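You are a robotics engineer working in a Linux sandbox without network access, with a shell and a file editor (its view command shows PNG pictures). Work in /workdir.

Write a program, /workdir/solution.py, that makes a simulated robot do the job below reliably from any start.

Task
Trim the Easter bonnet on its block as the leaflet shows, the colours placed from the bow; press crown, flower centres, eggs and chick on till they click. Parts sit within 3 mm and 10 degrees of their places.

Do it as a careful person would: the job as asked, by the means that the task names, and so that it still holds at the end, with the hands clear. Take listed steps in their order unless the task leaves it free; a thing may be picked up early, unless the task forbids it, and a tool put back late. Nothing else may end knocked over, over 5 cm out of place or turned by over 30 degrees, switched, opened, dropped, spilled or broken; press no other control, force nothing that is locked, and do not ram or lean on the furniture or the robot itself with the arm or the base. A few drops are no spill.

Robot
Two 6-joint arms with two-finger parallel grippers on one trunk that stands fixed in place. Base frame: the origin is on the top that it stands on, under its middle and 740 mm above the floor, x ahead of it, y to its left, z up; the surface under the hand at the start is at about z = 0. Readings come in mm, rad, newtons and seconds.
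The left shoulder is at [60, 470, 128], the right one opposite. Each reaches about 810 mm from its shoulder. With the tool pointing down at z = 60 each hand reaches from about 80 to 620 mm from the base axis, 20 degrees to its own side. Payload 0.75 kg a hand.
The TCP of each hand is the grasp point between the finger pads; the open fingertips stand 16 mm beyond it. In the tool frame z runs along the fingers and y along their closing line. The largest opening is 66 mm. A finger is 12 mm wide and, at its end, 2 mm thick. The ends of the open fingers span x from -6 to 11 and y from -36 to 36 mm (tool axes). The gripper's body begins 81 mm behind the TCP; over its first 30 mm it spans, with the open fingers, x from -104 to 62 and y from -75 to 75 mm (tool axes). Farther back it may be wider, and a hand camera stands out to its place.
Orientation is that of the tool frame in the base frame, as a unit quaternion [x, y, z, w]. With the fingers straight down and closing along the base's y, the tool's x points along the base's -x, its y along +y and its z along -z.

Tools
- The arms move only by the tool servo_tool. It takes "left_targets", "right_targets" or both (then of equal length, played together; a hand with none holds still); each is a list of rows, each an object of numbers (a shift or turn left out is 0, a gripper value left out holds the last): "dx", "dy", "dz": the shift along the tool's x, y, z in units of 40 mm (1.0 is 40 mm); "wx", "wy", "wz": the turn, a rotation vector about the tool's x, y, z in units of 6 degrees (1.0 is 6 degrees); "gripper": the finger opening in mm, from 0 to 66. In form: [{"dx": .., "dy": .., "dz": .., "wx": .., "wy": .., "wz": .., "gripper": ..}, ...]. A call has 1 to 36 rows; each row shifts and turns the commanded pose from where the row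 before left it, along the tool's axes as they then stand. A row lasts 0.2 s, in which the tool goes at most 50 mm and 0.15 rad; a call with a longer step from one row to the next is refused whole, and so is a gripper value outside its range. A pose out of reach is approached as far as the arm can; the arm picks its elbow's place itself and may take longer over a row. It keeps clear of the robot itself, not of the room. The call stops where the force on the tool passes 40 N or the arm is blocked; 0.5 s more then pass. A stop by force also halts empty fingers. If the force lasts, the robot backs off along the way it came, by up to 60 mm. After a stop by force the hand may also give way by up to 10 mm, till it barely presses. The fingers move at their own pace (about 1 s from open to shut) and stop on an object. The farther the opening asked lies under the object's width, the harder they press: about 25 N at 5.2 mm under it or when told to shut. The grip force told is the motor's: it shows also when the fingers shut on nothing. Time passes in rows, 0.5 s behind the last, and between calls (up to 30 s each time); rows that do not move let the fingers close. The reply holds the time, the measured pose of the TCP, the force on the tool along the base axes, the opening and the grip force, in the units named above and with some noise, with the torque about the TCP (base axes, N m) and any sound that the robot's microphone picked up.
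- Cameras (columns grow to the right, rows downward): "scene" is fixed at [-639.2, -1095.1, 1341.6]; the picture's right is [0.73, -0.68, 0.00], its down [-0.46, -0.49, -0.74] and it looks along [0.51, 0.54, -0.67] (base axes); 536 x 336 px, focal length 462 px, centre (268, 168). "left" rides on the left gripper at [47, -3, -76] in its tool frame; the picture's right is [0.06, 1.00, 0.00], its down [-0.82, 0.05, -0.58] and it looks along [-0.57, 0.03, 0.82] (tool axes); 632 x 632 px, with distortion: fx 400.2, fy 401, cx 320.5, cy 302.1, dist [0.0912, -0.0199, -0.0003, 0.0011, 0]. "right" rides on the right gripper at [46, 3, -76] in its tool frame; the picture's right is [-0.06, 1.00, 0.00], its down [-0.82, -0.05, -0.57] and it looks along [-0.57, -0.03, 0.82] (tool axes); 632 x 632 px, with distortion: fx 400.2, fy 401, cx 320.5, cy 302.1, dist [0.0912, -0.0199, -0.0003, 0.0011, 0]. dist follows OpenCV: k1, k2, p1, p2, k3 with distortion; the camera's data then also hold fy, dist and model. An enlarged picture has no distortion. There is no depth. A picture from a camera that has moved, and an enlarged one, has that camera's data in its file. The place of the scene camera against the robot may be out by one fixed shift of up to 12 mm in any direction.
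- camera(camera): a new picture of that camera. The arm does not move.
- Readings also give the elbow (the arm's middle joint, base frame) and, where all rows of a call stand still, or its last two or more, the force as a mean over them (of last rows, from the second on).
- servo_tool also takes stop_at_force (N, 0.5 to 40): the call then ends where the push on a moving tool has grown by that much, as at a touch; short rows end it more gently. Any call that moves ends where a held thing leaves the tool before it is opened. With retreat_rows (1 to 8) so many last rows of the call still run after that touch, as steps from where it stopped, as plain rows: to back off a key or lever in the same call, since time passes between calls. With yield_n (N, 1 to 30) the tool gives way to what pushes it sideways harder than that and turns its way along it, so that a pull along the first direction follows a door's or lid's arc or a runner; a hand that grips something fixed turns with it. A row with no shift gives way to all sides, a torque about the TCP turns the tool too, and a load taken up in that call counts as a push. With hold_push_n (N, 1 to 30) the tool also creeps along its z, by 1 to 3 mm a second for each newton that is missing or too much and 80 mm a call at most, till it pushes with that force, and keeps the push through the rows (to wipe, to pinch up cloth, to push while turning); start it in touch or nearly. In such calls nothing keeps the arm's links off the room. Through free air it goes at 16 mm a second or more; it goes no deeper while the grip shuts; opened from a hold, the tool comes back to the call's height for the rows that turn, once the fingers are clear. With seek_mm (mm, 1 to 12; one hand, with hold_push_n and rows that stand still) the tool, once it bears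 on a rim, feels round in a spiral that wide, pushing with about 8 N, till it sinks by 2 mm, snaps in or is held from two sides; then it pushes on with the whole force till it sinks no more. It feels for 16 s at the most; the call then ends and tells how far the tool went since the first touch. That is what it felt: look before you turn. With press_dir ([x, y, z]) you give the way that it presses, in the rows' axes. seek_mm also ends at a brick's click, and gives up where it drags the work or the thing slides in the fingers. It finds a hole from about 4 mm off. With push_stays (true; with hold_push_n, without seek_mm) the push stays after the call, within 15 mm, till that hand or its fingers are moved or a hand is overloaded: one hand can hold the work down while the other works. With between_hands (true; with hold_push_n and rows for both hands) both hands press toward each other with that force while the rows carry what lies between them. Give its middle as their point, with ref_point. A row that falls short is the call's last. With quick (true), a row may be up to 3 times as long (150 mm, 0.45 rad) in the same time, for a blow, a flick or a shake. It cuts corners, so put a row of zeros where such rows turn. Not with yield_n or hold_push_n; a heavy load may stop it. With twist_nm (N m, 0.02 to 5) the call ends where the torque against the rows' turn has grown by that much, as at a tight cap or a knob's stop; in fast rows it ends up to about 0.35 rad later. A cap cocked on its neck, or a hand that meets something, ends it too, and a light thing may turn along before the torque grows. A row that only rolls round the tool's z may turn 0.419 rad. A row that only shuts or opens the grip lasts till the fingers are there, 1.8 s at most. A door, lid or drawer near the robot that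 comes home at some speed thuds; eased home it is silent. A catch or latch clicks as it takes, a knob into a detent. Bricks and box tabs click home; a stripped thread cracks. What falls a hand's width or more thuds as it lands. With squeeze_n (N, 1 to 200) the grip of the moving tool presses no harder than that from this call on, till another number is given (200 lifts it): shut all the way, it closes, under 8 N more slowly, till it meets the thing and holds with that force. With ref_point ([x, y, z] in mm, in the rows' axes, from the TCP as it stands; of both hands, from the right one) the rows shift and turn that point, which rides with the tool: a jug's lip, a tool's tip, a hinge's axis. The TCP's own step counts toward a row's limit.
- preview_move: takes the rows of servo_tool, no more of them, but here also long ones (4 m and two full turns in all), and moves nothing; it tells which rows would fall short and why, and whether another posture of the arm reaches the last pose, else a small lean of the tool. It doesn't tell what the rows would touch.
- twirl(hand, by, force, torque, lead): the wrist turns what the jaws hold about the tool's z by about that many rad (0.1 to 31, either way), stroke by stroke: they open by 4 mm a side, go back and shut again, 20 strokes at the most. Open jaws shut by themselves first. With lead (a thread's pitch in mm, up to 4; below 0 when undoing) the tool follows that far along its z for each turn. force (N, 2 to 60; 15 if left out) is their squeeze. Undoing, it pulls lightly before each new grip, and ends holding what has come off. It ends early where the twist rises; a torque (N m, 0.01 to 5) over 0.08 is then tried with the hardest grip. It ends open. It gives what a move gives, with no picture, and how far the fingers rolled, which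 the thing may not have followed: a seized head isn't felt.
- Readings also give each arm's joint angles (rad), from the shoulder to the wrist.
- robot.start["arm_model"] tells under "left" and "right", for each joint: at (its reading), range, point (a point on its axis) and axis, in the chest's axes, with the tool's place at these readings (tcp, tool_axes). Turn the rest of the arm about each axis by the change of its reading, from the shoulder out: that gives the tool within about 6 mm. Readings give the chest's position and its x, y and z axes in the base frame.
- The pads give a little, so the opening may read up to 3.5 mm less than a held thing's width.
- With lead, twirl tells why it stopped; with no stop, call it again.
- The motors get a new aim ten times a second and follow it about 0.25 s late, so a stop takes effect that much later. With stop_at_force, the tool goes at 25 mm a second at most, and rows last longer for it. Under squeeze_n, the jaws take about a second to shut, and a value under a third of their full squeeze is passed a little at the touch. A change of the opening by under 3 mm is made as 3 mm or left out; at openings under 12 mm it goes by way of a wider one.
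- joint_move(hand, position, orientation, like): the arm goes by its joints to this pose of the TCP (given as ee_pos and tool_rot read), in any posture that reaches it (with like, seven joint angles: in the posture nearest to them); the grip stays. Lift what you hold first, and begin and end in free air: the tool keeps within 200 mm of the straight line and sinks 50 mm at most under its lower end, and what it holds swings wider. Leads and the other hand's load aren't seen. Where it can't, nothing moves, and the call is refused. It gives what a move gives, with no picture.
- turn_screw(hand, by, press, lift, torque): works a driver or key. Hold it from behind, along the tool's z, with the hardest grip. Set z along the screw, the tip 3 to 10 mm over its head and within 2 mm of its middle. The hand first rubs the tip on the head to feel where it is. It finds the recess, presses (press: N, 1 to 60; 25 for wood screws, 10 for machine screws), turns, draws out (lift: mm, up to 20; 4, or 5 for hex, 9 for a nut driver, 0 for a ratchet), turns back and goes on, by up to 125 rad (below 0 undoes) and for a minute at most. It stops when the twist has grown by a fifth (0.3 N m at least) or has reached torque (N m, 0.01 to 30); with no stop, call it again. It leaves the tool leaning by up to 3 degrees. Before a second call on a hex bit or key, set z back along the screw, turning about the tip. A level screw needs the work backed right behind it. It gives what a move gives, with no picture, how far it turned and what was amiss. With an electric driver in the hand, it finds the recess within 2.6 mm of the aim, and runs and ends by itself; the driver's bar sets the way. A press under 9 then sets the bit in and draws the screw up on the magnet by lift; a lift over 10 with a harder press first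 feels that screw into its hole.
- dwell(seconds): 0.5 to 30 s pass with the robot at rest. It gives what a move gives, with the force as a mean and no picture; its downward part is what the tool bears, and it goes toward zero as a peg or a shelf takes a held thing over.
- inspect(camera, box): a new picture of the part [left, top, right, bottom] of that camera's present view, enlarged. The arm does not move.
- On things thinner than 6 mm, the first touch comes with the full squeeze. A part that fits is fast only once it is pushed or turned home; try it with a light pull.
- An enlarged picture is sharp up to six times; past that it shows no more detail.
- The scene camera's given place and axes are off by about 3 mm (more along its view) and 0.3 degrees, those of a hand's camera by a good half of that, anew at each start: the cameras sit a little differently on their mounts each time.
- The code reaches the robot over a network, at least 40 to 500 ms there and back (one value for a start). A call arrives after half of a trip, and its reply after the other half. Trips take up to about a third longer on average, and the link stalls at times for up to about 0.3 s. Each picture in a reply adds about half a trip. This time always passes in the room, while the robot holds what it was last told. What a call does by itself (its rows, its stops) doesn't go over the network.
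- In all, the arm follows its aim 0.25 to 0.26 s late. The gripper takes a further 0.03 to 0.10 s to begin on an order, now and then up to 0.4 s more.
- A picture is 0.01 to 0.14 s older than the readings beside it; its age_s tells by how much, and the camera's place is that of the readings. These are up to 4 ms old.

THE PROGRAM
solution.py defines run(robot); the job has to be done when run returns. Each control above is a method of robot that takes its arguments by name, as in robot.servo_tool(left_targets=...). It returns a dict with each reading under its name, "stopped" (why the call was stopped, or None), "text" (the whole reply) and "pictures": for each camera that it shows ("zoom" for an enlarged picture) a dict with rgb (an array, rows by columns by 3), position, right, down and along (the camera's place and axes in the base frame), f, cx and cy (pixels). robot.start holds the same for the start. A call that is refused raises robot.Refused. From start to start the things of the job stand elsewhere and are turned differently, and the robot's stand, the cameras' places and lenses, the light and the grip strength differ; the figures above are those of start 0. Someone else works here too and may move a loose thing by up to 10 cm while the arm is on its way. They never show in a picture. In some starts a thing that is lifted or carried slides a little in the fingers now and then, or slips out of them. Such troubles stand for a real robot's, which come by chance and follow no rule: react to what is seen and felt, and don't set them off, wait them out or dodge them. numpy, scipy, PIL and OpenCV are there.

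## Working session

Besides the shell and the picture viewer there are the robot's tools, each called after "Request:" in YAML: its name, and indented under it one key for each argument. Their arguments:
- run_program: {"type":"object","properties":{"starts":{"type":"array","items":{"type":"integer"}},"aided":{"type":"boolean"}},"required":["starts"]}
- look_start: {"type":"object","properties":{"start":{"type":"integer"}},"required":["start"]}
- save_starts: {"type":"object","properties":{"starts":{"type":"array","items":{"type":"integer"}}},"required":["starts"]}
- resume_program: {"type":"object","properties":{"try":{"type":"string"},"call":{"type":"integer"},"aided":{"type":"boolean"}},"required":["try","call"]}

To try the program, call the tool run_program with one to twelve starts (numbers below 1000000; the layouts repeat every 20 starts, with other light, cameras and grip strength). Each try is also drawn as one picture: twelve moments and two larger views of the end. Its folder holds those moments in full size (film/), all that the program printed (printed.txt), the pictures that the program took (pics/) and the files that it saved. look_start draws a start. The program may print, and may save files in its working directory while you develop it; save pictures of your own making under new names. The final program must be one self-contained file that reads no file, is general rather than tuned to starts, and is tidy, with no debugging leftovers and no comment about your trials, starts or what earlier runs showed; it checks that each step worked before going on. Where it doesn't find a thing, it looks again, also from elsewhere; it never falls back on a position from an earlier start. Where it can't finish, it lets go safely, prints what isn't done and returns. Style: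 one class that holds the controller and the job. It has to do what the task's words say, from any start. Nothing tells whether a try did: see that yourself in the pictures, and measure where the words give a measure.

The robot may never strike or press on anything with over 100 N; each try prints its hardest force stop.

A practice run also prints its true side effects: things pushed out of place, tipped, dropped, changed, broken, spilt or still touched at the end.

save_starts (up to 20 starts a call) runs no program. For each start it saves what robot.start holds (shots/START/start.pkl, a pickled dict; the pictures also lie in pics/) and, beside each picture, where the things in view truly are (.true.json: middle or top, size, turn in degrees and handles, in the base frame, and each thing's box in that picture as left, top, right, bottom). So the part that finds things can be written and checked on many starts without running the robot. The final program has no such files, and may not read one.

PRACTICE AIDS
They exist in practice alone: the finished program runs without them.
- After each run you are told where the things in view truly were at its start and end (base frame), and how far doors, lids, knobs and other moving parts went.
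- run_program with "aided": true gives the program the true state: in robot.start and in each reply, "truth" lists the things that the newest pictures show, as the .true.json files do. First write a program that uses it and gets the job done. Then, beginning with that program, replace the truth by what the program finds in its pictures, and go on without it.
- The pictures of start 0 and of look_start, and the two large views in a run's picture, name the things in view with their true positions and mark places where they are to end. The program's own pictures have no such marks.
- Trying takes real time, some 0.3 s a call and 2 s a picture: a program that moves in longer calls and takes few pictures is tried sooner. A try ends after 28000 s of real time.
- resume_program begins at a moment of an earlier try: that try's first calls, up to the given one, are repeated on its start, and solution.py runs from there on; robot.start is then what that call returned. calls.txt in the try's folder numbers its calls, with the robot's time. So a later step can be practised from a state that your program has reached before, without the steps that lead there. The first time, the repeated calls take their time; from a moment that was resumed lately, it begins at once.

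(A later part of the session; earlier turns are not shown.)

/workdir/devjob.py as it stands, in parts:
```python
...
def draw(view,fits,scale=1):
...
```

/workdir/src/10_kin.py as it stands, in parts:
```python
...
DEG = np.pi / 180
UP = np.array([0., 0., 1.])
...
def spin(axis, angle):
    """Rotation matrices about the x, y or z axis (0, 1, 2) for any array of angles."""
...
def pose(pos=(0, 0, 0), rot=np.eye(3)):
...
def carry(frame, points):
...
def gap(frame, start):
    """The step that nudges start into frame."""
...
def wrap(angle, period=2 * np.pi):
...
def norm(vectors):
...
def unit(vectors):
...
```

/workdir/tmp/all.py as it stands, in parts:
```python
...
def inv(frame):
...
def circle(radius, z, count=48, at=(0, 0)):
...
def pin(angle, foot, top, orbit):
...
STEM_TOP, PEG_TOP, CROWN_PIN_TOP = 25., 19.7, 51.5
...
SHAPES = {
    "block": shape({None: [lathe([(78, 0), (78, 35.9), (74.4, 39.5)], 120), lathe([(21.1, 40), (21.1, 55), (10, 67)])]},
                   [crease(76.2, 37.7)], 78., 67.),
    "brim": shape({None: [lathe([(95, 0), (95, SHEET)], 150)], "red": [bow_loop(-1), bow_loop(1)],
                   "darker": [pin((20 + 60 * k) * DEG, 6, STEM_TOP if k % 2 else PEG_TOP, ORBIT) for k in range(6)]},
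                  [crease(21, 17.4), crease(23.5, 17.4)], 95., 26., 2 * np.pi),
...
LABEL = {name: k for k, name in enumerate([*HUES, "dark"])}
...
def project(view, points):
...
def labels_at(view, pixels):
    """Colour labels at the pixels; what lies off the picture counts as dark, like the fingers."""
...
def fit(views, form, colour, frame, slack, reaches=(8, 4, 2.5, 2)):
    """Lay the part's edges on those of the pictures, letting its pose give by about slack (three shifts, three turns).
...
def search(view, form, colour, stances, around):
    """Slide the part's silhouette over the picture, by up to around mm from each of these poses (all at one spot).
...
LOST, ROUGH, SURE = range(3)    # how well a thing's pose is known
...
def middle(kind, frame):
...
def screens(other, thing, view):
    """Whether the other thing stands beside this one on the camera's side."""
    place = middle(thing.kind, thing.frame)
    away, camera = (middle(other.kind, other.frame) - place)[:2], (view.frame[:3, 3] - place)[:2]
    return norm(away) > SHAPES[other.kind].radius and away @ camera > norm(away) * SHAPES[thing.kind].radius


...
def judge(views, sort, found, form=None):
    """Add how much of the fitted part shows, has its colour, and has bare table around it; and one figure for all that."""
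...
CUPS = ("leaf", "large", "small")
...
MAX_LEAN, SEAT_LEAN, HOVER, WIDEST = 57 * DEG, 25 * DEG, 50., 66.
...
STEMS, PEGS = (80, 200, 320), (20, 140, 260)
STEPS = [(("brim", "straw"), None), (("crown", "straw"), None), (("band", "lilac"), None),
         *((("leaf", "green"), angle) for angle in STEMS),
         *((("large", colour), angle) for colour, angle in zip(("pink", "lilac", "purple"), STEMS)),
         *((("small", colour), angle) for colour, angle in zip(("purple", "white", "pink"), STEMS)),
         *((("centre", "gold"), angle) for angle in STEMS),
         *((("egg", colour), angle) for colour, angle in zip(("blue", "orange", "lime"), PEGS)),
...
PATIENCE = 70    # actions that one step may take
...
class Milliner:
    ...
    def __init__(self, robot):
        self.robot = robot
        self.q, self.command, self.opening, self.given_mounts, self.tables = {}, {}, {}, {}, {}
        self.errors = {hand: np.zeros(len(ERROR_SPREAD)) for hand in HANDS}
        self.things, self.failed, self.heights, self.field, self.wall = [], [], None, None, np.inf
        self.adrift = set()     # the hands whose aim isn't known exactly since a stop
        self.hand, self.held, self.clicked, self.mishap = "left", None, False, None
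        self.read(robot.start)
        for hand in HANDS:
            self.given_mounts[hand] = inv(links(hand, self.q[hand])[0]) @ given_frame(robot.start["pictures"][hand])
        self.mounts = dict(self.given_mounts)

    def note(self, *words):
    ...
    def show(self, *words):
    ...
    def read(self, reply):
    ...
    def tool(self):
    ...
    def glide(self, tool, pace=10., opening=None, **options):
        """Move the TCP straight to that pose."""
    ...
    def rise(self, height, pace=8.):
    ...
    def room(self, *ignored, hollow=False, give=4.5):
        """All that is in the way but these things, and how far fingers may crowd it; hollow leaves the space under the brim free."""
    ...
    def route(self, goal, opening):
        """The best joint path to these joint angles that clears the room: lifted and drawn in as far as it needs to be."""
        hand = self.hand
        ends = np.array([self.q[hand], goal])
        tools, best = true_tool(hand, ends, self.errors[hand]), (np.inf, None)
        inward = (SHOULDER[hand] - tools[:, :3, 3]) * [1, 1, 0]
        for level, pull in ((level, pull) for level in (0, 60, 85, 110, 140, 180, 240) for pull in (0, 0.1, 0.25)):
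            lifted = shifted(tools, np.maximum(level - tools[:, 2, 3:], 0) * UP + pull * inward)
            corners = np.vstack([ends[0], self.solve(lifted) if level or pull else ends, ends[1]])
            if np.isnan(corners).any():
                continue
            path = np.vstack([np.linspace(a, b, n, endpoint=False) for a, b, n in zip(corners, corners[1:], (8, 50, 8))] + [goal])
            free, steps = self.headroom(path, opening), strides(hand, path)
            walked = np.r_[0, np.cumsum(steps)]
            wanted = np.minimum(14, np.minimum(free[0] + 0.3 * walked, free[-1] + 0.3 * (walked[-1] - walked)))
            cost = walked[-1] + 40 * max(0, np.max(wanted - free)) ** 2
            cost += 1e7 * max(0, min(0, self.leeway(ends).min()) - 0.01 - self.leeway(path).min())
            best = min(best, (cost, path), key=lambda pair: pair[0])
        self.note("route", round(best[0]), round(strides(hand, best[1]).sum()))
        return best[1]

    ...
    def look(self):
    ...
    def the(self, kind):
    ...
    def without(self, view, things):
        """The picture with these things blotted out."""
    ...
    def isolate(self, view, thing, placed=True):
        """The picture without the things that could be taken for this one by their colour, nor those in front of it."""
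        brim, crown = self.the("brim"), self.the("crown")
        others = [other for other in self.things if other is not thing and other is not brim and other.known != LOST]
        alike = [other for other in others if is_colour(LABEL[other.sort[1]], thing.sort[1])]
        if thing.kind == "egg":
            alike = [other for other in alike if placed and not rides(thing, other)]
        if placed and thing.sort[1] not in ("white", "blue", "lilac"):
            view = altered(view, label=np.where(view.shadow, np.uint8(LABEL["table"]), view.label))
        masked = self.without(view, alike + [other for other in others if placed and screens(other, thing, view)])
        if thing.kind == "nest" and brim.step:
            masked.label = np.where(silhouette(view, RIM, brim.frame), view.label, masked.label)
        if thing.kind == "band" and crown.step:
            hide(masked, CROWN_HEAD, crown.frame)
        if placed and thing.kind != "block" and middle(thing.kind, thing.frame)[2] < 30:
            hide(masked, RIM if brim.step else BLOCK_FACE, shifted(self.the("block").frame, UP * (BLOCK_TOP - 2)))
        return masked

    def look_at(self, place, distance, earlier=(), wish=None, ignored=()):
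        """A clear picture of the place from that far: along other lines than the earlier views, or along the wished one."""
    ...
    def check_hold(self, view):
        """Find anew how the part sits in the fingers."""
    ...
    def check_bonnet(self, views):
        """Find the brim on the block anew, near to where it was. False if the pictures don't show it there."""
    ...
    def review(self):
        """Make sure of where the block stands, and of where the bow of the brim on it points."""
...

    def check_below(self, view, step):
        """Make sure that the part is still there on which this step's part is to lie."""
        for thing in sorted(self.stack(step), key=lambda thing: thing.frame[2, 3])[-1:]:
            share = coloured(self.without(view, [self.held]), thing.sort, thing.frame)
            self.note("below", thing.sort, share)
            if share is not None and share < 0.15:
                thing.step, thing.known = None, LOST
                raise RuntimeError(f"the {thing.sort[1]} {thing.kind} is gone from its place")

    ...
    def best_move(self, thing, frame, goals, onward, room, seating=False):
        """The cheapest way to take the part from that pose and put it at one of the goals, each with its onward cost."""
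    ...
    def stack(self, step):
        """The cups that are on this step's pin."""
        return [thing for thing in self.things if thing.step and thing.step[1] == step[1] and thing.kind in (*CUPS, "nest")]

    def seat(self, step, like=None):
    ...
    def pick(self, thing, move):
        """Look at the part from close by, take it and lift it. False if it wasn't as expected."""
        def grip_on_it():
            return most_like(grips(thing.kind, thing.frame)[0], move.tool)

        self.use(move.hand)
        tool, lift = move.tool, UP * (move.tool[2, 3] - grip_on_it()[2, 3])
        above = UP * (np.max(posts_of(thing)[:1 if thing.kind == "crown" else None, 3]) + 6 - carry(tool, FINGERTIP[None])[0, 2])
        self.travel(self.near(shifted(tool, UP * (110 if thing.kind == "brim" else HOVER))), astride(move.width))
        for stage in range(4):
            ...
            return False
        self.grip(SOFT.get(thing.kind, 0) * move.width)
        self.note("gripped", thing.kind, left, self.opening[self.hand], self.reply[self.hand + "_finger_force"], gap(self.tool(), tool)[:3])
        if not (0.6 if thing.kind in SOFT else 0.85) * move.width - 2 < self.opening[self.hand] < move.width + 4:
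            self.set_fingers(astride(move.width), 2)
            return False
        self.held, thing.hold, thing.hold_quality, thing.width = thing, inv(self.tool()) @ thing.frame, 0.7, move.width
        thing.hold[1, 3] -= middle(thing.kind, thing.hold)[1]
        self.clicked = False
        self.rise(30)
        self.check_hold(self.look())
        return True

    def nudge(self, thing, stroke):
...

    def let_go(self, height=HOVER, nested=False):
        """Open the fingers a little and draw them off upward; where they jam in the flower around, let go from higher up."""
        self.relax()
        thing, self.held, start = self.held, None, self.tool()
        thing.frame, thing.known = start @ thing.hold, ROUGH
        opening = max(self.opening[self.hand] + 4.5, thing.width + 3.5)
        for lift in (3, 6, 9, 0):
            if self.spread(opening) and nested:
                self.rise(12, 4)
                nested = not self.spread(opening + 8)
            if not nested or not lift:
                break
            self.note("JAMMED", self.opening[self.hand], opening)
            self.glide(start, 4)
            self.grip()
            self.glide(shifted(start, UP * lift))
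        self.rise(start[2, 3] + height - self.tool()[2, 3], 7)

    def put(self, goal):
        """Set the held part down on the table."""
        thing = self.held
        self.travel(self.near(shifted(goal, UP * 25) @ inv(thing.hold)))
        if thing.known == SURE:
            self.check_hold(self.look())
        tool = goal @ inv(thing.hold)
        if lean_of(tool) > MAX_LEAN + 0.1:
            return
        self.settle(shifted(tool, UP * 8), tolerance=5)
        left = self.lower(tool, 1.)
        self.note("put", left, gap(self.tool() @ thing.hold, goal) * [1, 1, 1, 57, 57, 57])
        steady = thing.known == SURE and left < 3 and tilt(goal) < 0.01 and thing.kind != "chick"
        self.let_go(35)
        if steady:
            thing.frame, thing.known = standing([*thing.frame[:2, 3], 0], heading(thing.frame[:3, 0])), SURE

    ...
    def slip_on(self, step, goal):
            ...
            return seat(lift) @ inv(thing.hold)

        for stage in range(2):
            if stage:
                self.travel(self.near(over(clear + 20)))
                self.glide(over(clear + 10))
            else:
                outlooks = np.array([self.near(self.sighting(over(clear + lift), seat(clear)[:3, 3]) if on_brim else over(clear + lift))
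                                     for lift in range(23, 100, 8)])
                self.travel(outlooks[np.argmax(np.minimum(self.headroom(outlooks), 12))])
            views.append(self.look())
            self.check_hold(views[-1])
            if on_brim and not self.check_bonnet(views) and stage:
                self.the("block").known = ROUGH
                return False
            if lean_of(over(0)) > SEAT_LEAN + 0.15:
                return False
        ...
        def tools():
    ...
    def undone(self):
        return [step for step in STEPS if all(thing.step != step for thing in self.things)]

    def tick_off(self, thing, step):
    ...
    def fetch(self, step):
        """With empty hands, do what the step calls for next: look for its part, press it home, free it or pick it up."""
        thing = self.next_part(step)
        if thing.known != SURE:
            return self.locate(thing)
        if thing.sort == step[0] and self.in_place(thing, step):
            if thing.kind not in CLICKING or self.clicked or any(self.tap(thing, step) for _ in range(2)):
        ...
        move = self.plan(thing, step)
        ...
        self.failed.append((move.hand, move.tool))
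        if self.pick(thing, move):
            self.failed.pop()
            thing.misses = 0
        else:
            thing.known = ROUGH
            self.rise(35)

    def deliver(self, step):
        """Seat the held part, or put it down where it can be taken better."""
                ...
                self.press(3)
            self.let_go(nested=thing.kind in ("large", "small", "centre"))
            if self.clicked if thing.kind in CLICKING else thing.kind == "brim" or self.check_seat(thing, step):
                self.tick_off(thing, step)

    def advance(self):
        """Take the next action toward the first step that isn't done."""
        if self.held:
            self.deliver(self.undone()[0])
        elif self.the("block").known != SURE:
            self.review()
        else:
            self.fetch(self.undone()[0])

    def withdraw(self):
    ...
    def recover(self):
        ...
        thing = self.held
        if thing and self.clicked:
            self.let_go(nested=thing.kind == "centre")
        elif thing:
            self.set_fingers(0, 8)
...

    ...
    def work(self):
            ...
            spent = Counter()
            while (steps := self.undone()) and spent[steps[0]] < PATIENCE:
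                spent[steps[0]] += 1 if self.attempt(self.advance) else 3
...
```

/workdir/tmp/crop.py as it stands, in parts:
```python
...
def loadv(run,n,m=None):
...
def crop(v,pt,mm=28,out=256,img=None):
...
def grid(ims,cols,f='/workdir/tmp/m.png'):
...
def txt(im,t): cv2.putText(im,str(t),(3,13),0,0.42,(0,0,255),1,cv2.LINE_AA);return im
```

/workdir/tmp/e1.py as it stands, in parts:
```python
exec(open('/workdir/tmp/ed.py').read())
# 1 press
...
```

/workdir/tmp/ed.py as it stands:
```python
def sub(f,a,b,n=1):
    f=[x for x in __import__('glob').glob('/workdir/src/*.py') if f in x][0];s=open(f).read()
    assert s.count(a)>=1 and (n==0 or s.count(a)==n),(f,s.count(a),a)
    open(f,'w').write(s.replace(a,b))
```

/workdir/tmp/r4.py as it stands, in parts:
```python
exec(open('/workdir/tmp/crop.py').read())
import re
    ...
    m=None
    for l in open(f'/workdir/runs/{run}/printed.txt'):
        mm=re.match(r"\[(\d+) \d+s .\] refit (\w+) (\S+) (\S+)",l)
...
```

```bash
cd /workdir; grep -l "heard: pop" runs/0[4-6]*/printed.txt; cat > tmp/e2.py <<'EOF'
exec(open('/workdir/tmp/ed.py').read())
sub('55_','''        masked = self.without(view, alike + [other for other in others if placed and screens(other, thing, view)])
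''','''        masked = self.without(view, alike + [other for other in others if placed and screens(other, thing, view)])
''')
sub('35_','''    """Whether the other thing stands beside this one on the camera's side."""
    place = middle(thing.kind, thing.frame)
''','''    """Whether the other thing stands beside this one on the camera's side, or sits above it on the same pin."""
    if thing.step and other.step and thing.step[1] == other.step[1]:
        return other.frame[2, 3] > thing.frame[2, 3]
    place = middle(thing.kind, thing.frame)
''')
sub('55_','''    def check_below(self, view, step):
''','''    def twist(self, view, thing):
        """Find anew how the seated leaf or flower is turned on its stem. How far that is from right; zero if it doesn't show."""
        view, form, colour, seat = self.isolate(view, thing), SHAPES[thing.kind], thing.sort[1], self.seat(thing.step)
        starts = seat @ pose(rot=spin(2, np.arange(-25, 30, 10) * DEG))
        fits = [fit([view], form, colour, start, [2, 2, 1, 0.02, 0.02, 0.3], (8, 4, 2.5, 2)) for start in starts]
        found = max((judge([view], thing.sort, found) for found in fits), key=lambda found: found.quality)
        self.note("twist", thing.sort, found.share, found.filled, found.points, wrap(gap(found.frame, seat)[5], np.pi / 3) / DEG)
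        self.show(view, (thing.kind, found.frame))
        if found.quality < 0.4:
            return 0.
        thing.frame = found.frame
        return abs(wrap(gap(found.frame, seat)[5], np.pi / 3))

    def check_below(self, view, step):
''')
EOF
python tmp/e2.py; grep -n -A3 "^def wrap" src/10_kin.py
cat > tmp/r5.py <<'EOF'
exec(open('/workdir/tmp/crop.py').read())
import re
ims=[]
for run in sys.argv[1:]:
    L=open(f'/workdir/runs/{run}/printed.txt').read()
    n0=int(re.search(r"\[(\d+) \d+s .\] DONE \(\('centre', 'gold'\), 320",L)[1])
    ns=[int(x) for x in re.findall(r"\[(\d+) \d+s .\] bonnet",L) if int(x)>n0];m=None;done={}
    for n in ns[::-1]:
        m,v=loadv(run,n,m);m.note=lambda *a:out.append(a);m.show=lambda *a:0;out=[]
        if not m.check_bonnet([v]): continue
        if m.held: v=m.without(v,[m.held])
        b=[t for t in v.truth if 'brim' in t['name']]
        for a in STEMS:
            st=[t for t in m.things if t.step and t.step[1]==a and t.kind in CUPS];st.sort(key=lambda t:-t.frame[2,3])
            c=st[0].frame[:3,3];s=v.frame[:3,3]-c
            if done.get(a,0)>=1 or unit(s)[2]<0.9 or not b: continue
            if np.mean(labels_at(v,project(v,carry(st[0].frame,circle(32,5))))!=LABEL['dark'])<.8: continue
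            done[a]=done.get(a,0)+1;res=[]
            for t in st:
                out=[];m.twist(v,t)
                tt=[x for x in v.truth if t.kind in x['name'] and norm(np.subtract(x['centre'][:2],c[:2]))<20]
                e=(tt[0]['yaw']-b[0]['yaw']-(30 if t.kind=='large' else 0)+30)%60-30 if tt else 99
                res.append(f"{t.kind} q{out[0][2]:.2f}/{out[0][3]:.2f} n{out[0][4]:.0f} {out[0][5]:.1f} true {e:.0f}")
            print(run,n,a,f'd{norm(s):.0f} {unit(s)[2]:.2f}',' | '.join(res))
            ims.append(txt(crop(v,c+UP*5,40,256,draw(v,[(SHAPES[t.kind],t.frame) for t in st])),f'{run[4:]} {n}'))
grid(ims[:24],6,f'/workdir/tmp/m{len(sys.argv)}.png')
EOF
python tmp/r5.py 069_start29 069_start1 069_start25 069_start43 069_start4 069_start22 > tmp/a.txt & python tmp/r5.py 069_start31 069_start34 069_start36 069_start37 069_start38 > tmp/b.txt; wait; cat tmp/a.txt tmp/b.txt
```

```text
runs/058_start13/printed.txt
runs/069_start38/printed.txt
61:def wrap(angle, period=2 * np.pi):
62-    return (angle + period / 2) % period - period / 2
63-
64-
069_start29 1295 200 d184 0.92 small q0.97/0.98 n102 -0.6 true -1 | large q0.94/0.99 n146 -0.2 true -1 | leaf q0.96/0.91 n101 -0.4 true -1
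069_start29 1226 320 d176 0.93 small q0.96/1.00 n110 4.7 true 4 | large q0.98/0.99 n183 15.0 true 14 | leaf q0.97/0.89 n98 1.2 true 1
069_start1 1348 200 d183 0.93 small q0.97/0.99 n102 1.1 true 1 | large q0.96/0.99 n151 -0.3 true 0 | leaf q0.97/0.92 n98 0.5 true 1
069_start1 1201 80 d179 0.93 small q0.97/1.00 n108 0.4 true 0 | large q0.98/0.98 n178 1.3 true 1 | leaf q0.94/0.89 n99 0.7 true 1
069_start43 1393 80 d173 0.90 small q0.92/1.00 n109 3.0 true 4 | large q0.96/0.98 n179 4.2 true 5 | leaf q0.96/0.91 n98 0.3 true 1
069_start4 1318 80 d182 0.91 small q0.94/1.00 n102 3.8 true 3 | large q0.97/0.98 n169 2.6 true 2 | leaf q0.97/0.91 n104 -0.7 true -1
069_start4 1212 320 d178 0.93 small q0.97/0.99 n114 -2.5 true -3 | large q0.97/0.98 n185 -0.8 true -1 | leaf q0.97/0.90 n105 1.2 true 1
069_start22 1178 80 d184 0.91 small q0.96/1.00 n103 2.8 true 3 | large q0.97/0.98 n166 1.9 true 2 | leaf q0.96/0.93 n82 -1.0 true -1
069_start22 1088 320 d175 0.94 small q0.97/0.99 n116 -1.8 true -1 | large q0.97/0.99 n184 -0.2 true 0 | leaf q0.97/0.91 n104 -0.3 true 0
069_start31 1170 320 d193 0.91 small q0.97/1.00 n89 1.4 true 2 | large q0.96/0.99 n134 1.1 true 1 | leaf q0.95/0.90 n81 0.3 true 0
069_start37 1151 200 d182 0.94 small q0.97/0.99 n110 0.1 true 0 | large q0.97/0.99 n175 0.3 true 1 | leaf q0.93/0.92 n93 0.0 true 0
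069_start38 1297 80 d176 0.91 small q0.95/0.99 n102 0.8 true 0 | large q0.96/0.97 n165 2.2 true 2 | leaf q0.94/0.91 n107 0.1 true 0
```

```bash
cd /workdir; cat > tmp/e3.py <<'EOF'
exec(open('/workdir/tmp/ed.py').read())
sub('55_','''        """Find anew how the seated leaf or flower is turned on its stem. How far that is from right; zero if it doesn't show."""''',
'''        """Find anew how the seated leaf or flower stands on its stem. The turn that puts it right; zero if it doesn't show."""''')
sub('55_','''        return abs(wrap(gap(found.frame, seat)[5], np.pi / 3))
''','''        return wrap(gap(seat, found.frame)[5], np.pi / 3)
''')
sub('65_','''        """Look at the part from close by, take it and lift it. False if it wasn't as expected."""''','''        """Look at the part from close by and take hold of it. False if it wasn't as expected."""''')
sub('65_','''        self.clicked = False
        self.rise(30)
        self.check_hold(self.look())
        return True
''','''        self.clicked = False
        return True
''')
sub('65_','''        if self.pick(thing, move):
            self.failed.pop()
''','''        if self.pick(thing, move):
            self.rise(30)
            self.check_hold(self.look())
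            self.failed.pop()
''')
sub('65_','''    def let_go(self, height=HOVER, nested=False):''','''    def let_go(self, seated):''')
sub('65_','''        opening = max(self.opening[self.hand] + 4.5, thing.width + 3.5)
''','''        nested = seated and thing.kind in ("large", "small", "centre")
        opening = max(self.opening[self.hand] + 4.5, thing.width + 3.5)
''')
sub('65_','''        self.rise(start[2, 3] + height - self.tool()[2, 3], 7)''','''        self.rise(start[2, 3] + (HOVER if seated else 35) - self.tool()[2, 3], 7)''')
sub('65_','''        self.let_go(35)
''','''        self.let_go(seated=False)
''')
sub('65_','''            self.let_go(nested=thing.kind in ("large", "small", "centre"))
''','''            self.let_go(seated=True)
''')
sub('65_','''        if thing and self.clicked:
            self.let_go(nested=thing.kind == "centre")
''','''        if thing and (self.clicked or thing.step):
            self.let_go(seated=True)
''')
sub('65_','''        return [step for step in STEPS if all(thing.step != step for thing in self.things)]
''','''        return [step for step in STEPS if all(thing.step != step for thing in self.things)] + self.checks
''')
sub('65_','''    def advance(self):
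        """Take the next action toward the first step that isn't done."""
        if self.held:
            self.deliver(self.undone()[0])
        elif self.the("block").known != SURE:
            self.review()
        else:
            self.fetch(self.undone()[0])
''','''    def straighten(self, step):
        """Look the finished flower over, and turn back the lowest of its layers that has been twisted."""
        stack = self.stack(step)[::-1]
        view = self.look_at(stack[0].frame[:3, 3], 180, wish=-UP)
        if not self.check_bonnet([view]):
            self.the("block").known = ROUGH
            return
        twisted = [(thing, turn) for thing in stack if abs(turn := self.twist(view, thing)) > 7 * DEG]
        if not twisted:
            self.checks, self.failed = self.checks[1:], []
            return
        thing, turn = twisted[-1]
        move = self.best_move(thing, thing.frame, self.seat(thing.step, thing.frame)[None], 0, self.room(*stack), True)
        if move.cost == np.inf:
            raise RuntimeError(f"the {thing.sort[1]} {thing.kind} can't be reached")
        self.failed.append((move.hand, move.tool))
        if self.pick(thing, move):
            self.glide(thing.frame @ pose(rot=spin(2, turn)) @ inv(thing.frame) @ self.tool(), 6)
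            self.let_go(seated=True)
        else:
            self.rise(35)

    def advance(self):
        """Take the next action toward the first step that isn't done."""
        step = self.undone()[0]
        if self.held:
            self.deliver(step)
        elif self.the("block").known != SURE:
            self.review()
        elif step in self.checks:
            self.straighten(step)
        else:
            self.fetch(step)
''')
sub('65_','''spent[steps[0]] < PATIENCE:''','''spent[steps[0]] < (PATIENCE if steps[0] in STEPS else 12):''')
sub('60_','''        """The cups that are on this step's pin."""
        return [thing for thing in self.things if thing.step and thing.step[1] == step[1] and thing.kind in (*CUPS, "nest")]
''','''        """The cups that are on this step's pin, from the bottom up."""
        cups = [thing for thing in self.things if thing.step and thing.step[1] == step[1] and thing.kind in (*CUPS, "nest")]
        return sorted(cups, key=lambda thing: thing.frame[2, 3])
''')
sub('55_','''sorted(self.stack(step), key=lambda thing: thing.frame[2, 3])[-1:]''','''self.stack(step)[-1:]''')
sub('50_','''        self.adrift = set() ''','''        self.checks = [(("flower", colour), angle) for (kind, colour), angle in STEPS if kind == "large"]
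        self.adrift = set() ''')
sub('50_','''            cost += 1e7 *''','''            cost += 5 * max(0, tools[1, 2, 3] - max(level, tools[0, 2, 3])) * bool(self.held)
            cost += 1e7 *''')
sub('50_','''        """The best joint path to these joint angles that clears the room: lifted and drawn in as far as it needs to be."""''',
'''        """The best joint path to these joint angles: lifted and drawn in to clear the room; a held part goes up first."""''')
sub('65_','''for lift in range(23, 100, 8)])''','''for lift in np.arange(max(23, CROWN_PIN_TOP + 9 - tip), 100, 8)])''')
EOF
python tmp/e3.py; sed -n 25,60p src/10_kin.py; cat >> devjob.py <<'EOF'
    if not hasattr(m,'checks'): m.checks=[(("flower",c),a) for (k,c),a in STEPS if k=="large"]
EOF
cat src/*.py > tmp/all.py; python tmp/lint.py tmp/all.py; ls runs/069_start29/ck_*; tail -5 runs/069_start29/calls.txt
```

```text
def pose(pos=(0, 0, 0), rot=np.eye(3)):
    pos = np.asarray(pos, float)
    out = np.zeros(np.broadcast_shapes(pos.shape[:-1], rot.shape[:-2]) + (4, 4))
    out[..., :3, :3], out[..., :3, 3], out[..., 3, 3] = rot, pos, 1
    return out


def inv(frame):
    return np.linalg.inv(frame)


def carry(frame, points):
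    return points @ np.swapaxes(frame[..., :3, :3], -1, -2) + frame[..., None, :3, 3]


def shifted(frame, step):
    return pose(frame[..., :3, 3] + step, frame[..., :3, :3])


def turn(vector):
    return cv2.Rodrigues(np.asarray(vector, float))[0]


def nudged(frame, step):
    """The frame shifted by step[:3] and turned about its own origin by step[3:], both in base axes."""
    return pose(frame[:3, 3] + step[:3], turn(step[3:]) @ frame[:3, :3])


def gap(frame, start):
    """The step that nudges start into frame."""
    rot = Rotation.from_matrix(frame[:3, :3] @ start[:3, :3].T)
    return np.r_[frame[:3, 3] - start[:3, 3], rot.as_rotvec()]


unused globals {'run'}
undefined attrs set() unused {'work', '__init__'}
runs/069_start29/ck_1017.pkl
runs/069_start29/ck_1111.pkl
runs/069_start29/ck_120.pkl
runs/069_start29/ck_1211.pkl
runs/069_start29/ck_1243.pkl
runs/069_start29/ck_1484.pkl
runs/069_start29/ck_153.pkl
runs/069_start29/ck_188.pkl
runs/069_start29/ck_219.pkl
runs/069_start29/ck_253.pkl
runs/069_start29/ck_286.pkl
runs/069_start29/ck_321.pkl
runs/069_start29/ck_353.pkl
runs/069_start29/ck_385.pkl
runs/069_start29/ck_437.pkl
runs/069_start29/ck_476.pkl
runs/069_start29/ck_54.pkl
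runs/069_start29/ck_543.pkl
runs/069_start29/ck_610.pkl
runs/069_start29/ck_710.pkl
runs/069_start29/ck_85.pkl
1482 3080.8 s servo_tool
1483 3082.1 s servo_tool
1484 3084.5 s servo_tool
1485 3090.8 s servo_tool
1486 3090.9 s camera
```

```bash
cd /workdir; ls; wc -l src/*.py; cat devjob.py; cat exp/k2.py; cat exp/full.py; cat mk.sh
```

```text
__pycache__
dev.py
devjob.py
exp
lg.sh
mk.sh
mont.py
old
pics
rs.sh
runs
shots
solution.py
src
start0
tmp
   126 src/10_kin.py
   103 src/20_shapes.py
   260 src/30_vision.py
   355 src/35_detect.py
   143 src/40_space.py
    98 src/45_grips.py
   339 src/50_job.py
   259 src/55_look.py
   121 src/60_plan.py
   334 src/65_handle.py
  2138 total
import pickle,os,time,glob,traceback
np.set_printoptions(precision=2,suppress=True,linewidth=200)
class Cap(BaseException): pass
class Tap:
    def __init__(s,robot): s.robot=robot;s.n=0;s.start=robot.start;s.time=0;s.truth=None;s.odd=None;s.Refused=robot.Refused;s.cap=1e9;s.t0=time.time();s.real=1e9
    def __getattr__(s,name):
        def call(**kw):
            if s.time>s.cap or time.time()-s.t0>s.real: raise Cap()
            r=getattr(s.robot,name)(**kw);s.n+=1;s.time=r.get('time_s',s.time)
            if r.get('truth'): s.truth=r['truth']
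            odd=[l for l in r['text'].split('\n') if l.strip() and 'joints allow' not in l and 'stops so far' not in l and not l.startswith(('left_','right_','time_s','chest','truth'))]
            if odd and name!='camera' and odd!=s.odd: print(f'  [{s.n}] TEXT',str(odd)[:300],[k for k in r if not k.startswith(('left','right','time_s','chest','truth','text','stopped','pictures'))])
            if name!='camera': s.odd=odd
            return r
        return call
def draw(view,fits,scale=1):
    im=cv2.resize(np.clip(view.rgb[:,:,::-1]/SHADES,0,255).astype(np.uint8),None,fx=scale,fy=scale,interpolation=cv2.INTER_CUBIC)
    for form,frame,*txt in fits:
        P=[outline(view,s,frame)[0] for s in form.solids.values()]+[r[0][facing(view,r,frame)] for r in form.creases]
        for u in project(view,carry(frame,np.vstack(P))): cv2.circle(im,tuple(int(v) for v in np.clip((u+.5)*scale,-999,9999)),0,(0,0,255),-1)
    return im
class Dev(Milliner):
    def __init__(s,robot,ck=None):
        c=Tap(robot)
        if ck:
            s.__dict__.update(pickle.load(open(ck,'rb')));s.robot=c;c.n=s.calls;s.clicked=False;s.field=distance_field(s.heights);patch(s);s.read(robot.start if 'left_ee_pos' in robot.start else s.reply)
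        else: super().__init__(c)
    def note(s,*w):
        if w[0]=='route' and w[1]<w[2]+5: return
        if w[0]=='MISHAP':
            s.mishaps=getattr(s,'mishaps',0)+1;w=(*w,'@',' < '.join(f'{f.name}:{f.lineno}' for f in traceback.extract_tb(w[1].__traceback__)[::-1]))
        print(f'[{s.robot.n} {s.robot.time:.0f}s {s.hand[0]}]',*[np.round(x,2) if isinstance(x,(float,np.ndarray)) else x for x in w])
    def save(s,tag=''):
        s.calls=s.robot.n;d={k:v for k,v in s.__dict__.items() if k not in('robot','field')};d['reply']={k:v for k,v in s.reply.items() if k!='pictures'}
        d['heights']=np.float32(s.heights)
        pickle.dump(d,open(f'ck_{s.calls}.pkl','wb'));s.note('checkpoint',tag)
    def look(s):
        p=s.picture();v=s.place_view(s.view_of(s.hand,p));v.n=s.robot.n
        pickle.dump(dict(pic={k:x for k,x in p.items() if k!='rgb'},png=cv2.imencode('.png',p['rgb'])[1],hand=s.hand,opening=dict(s.opening),things=s.things,held=s.held,truth=s.robot.truth),open(f'v_{v.n}.pkl','wb'))
        return v
    def show(s,view,*fits):
        cv2.imwrite(f'd_{view.n}.jpg',draw(view,[(SHAPES[k] if isinstance(k,str) else k,f) for k,f in fits]),[cv2.IMWRITE_JPEG_QUALITY,92])
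    def tick_off(s,thing,step):
        super().tick_off(thing,step);s.save()
def patch(m):
    if not hasattr(m,'failed'): m.failed=[]
    m.held=getattr(m,'held',None);m.mishap=None
    m.adrift=getattr(m,"adrift",set());m.wall=getattr(m,"wall",None) or GRID[0,(m.heights==900).all(0),1].min()
    for t in m.things:
        t.sweeps=getattr(t,"sweeps",0);t.misses=getattr(t,"misses",0)
        if not hasattr(t,'known'): t.known=ROUGH if t.kind in ROLLING else SURE
    for sort,count in COUNT.items():
        m.things+=[part(sort,pose([300,0,0]),LOST) for _ in range(count-sum(t.sort==sort for t in m.things))]
    if not hasattr(m,'checks'): m.checks=[(("flower",c),a) for (k,c),a in STEPS if k=="large"]
class Pull(Dev):
    def press(s,sideways):
        start,hand=s.tool(),s.hand
        q,aim=s.q[hand],joints(hand,s.command[hand])
        levers=links(hand,q+np.eye(6)/1000)[0][:,2,3]-links(hand,q)[0][2,3]
        print(levers,gap(links(hand,q+SAG*levers)[0],links(hand,q)[0])*[1,1,1,57,57,57])
        for force in range(3,40,3):
            moved=gap(s.tool(),start)
            if s.clicked or s.reply[s.hand+'_force'][2]>32 or moved[2]<-10 or norm(moved[:2])>sideways: break
            if not s.play(links(hand,aim+force*SAG*levers)[0][None],may_stop=True): break
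            v=s.look();s.show(v)
            s.note('press',gap(s.tool(),start)*[1,1,1,57,57,57],s.reply[s.hand+'_force'],[(t['centre'],t['yaw'],t['tilt']) for t in s.robot.truth if 'blue' in t['name'] or 'brim' in t['name']])
def run(robot):
    m=Pull(robot,'/workdir/runs/065_start19/ck_1013.pkl');m.robot.cap=robot.start['time_s']+200
    egg=[t for t in m.things if t.sort==('egg','blue')][0];step=egg.step;egg.step=None
    try:
        m.inspect(egg)
        print(m.tap(egg,step))
    except Cap: pass
class Dev2(Dev):
    def survey(s):
        super().survey();s.save('survey')
        for t in s.things: print('THING',t.sort,middle(t.kind,t.frame).round(1),round(tilt(t.frame)/DEG),t.known)
def run(robot):
    t0=time.time();m=Dev2(robot);m.robot.cap=4300;end=''
    try:
        m.work();m.show(m.look())
    except Cap: end='CAP'
    except Exception: end=traceback.format_exc()[-600:];print(traceback.format_exc())
    print(' '*3100,'END',end,'undone',len(m.undone()),'mishaps',getattr(m,'mishaps',0),m.robot.n,'calls',round(m.robot.time),'s sim',round(time.time()-t0),'s real',round(time.process_time()),'s cpu')
#!/bin/bash
cd /workdir; cat src/*.py devjob.py $1 > solution.py; python -m py_compile solution.py
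```

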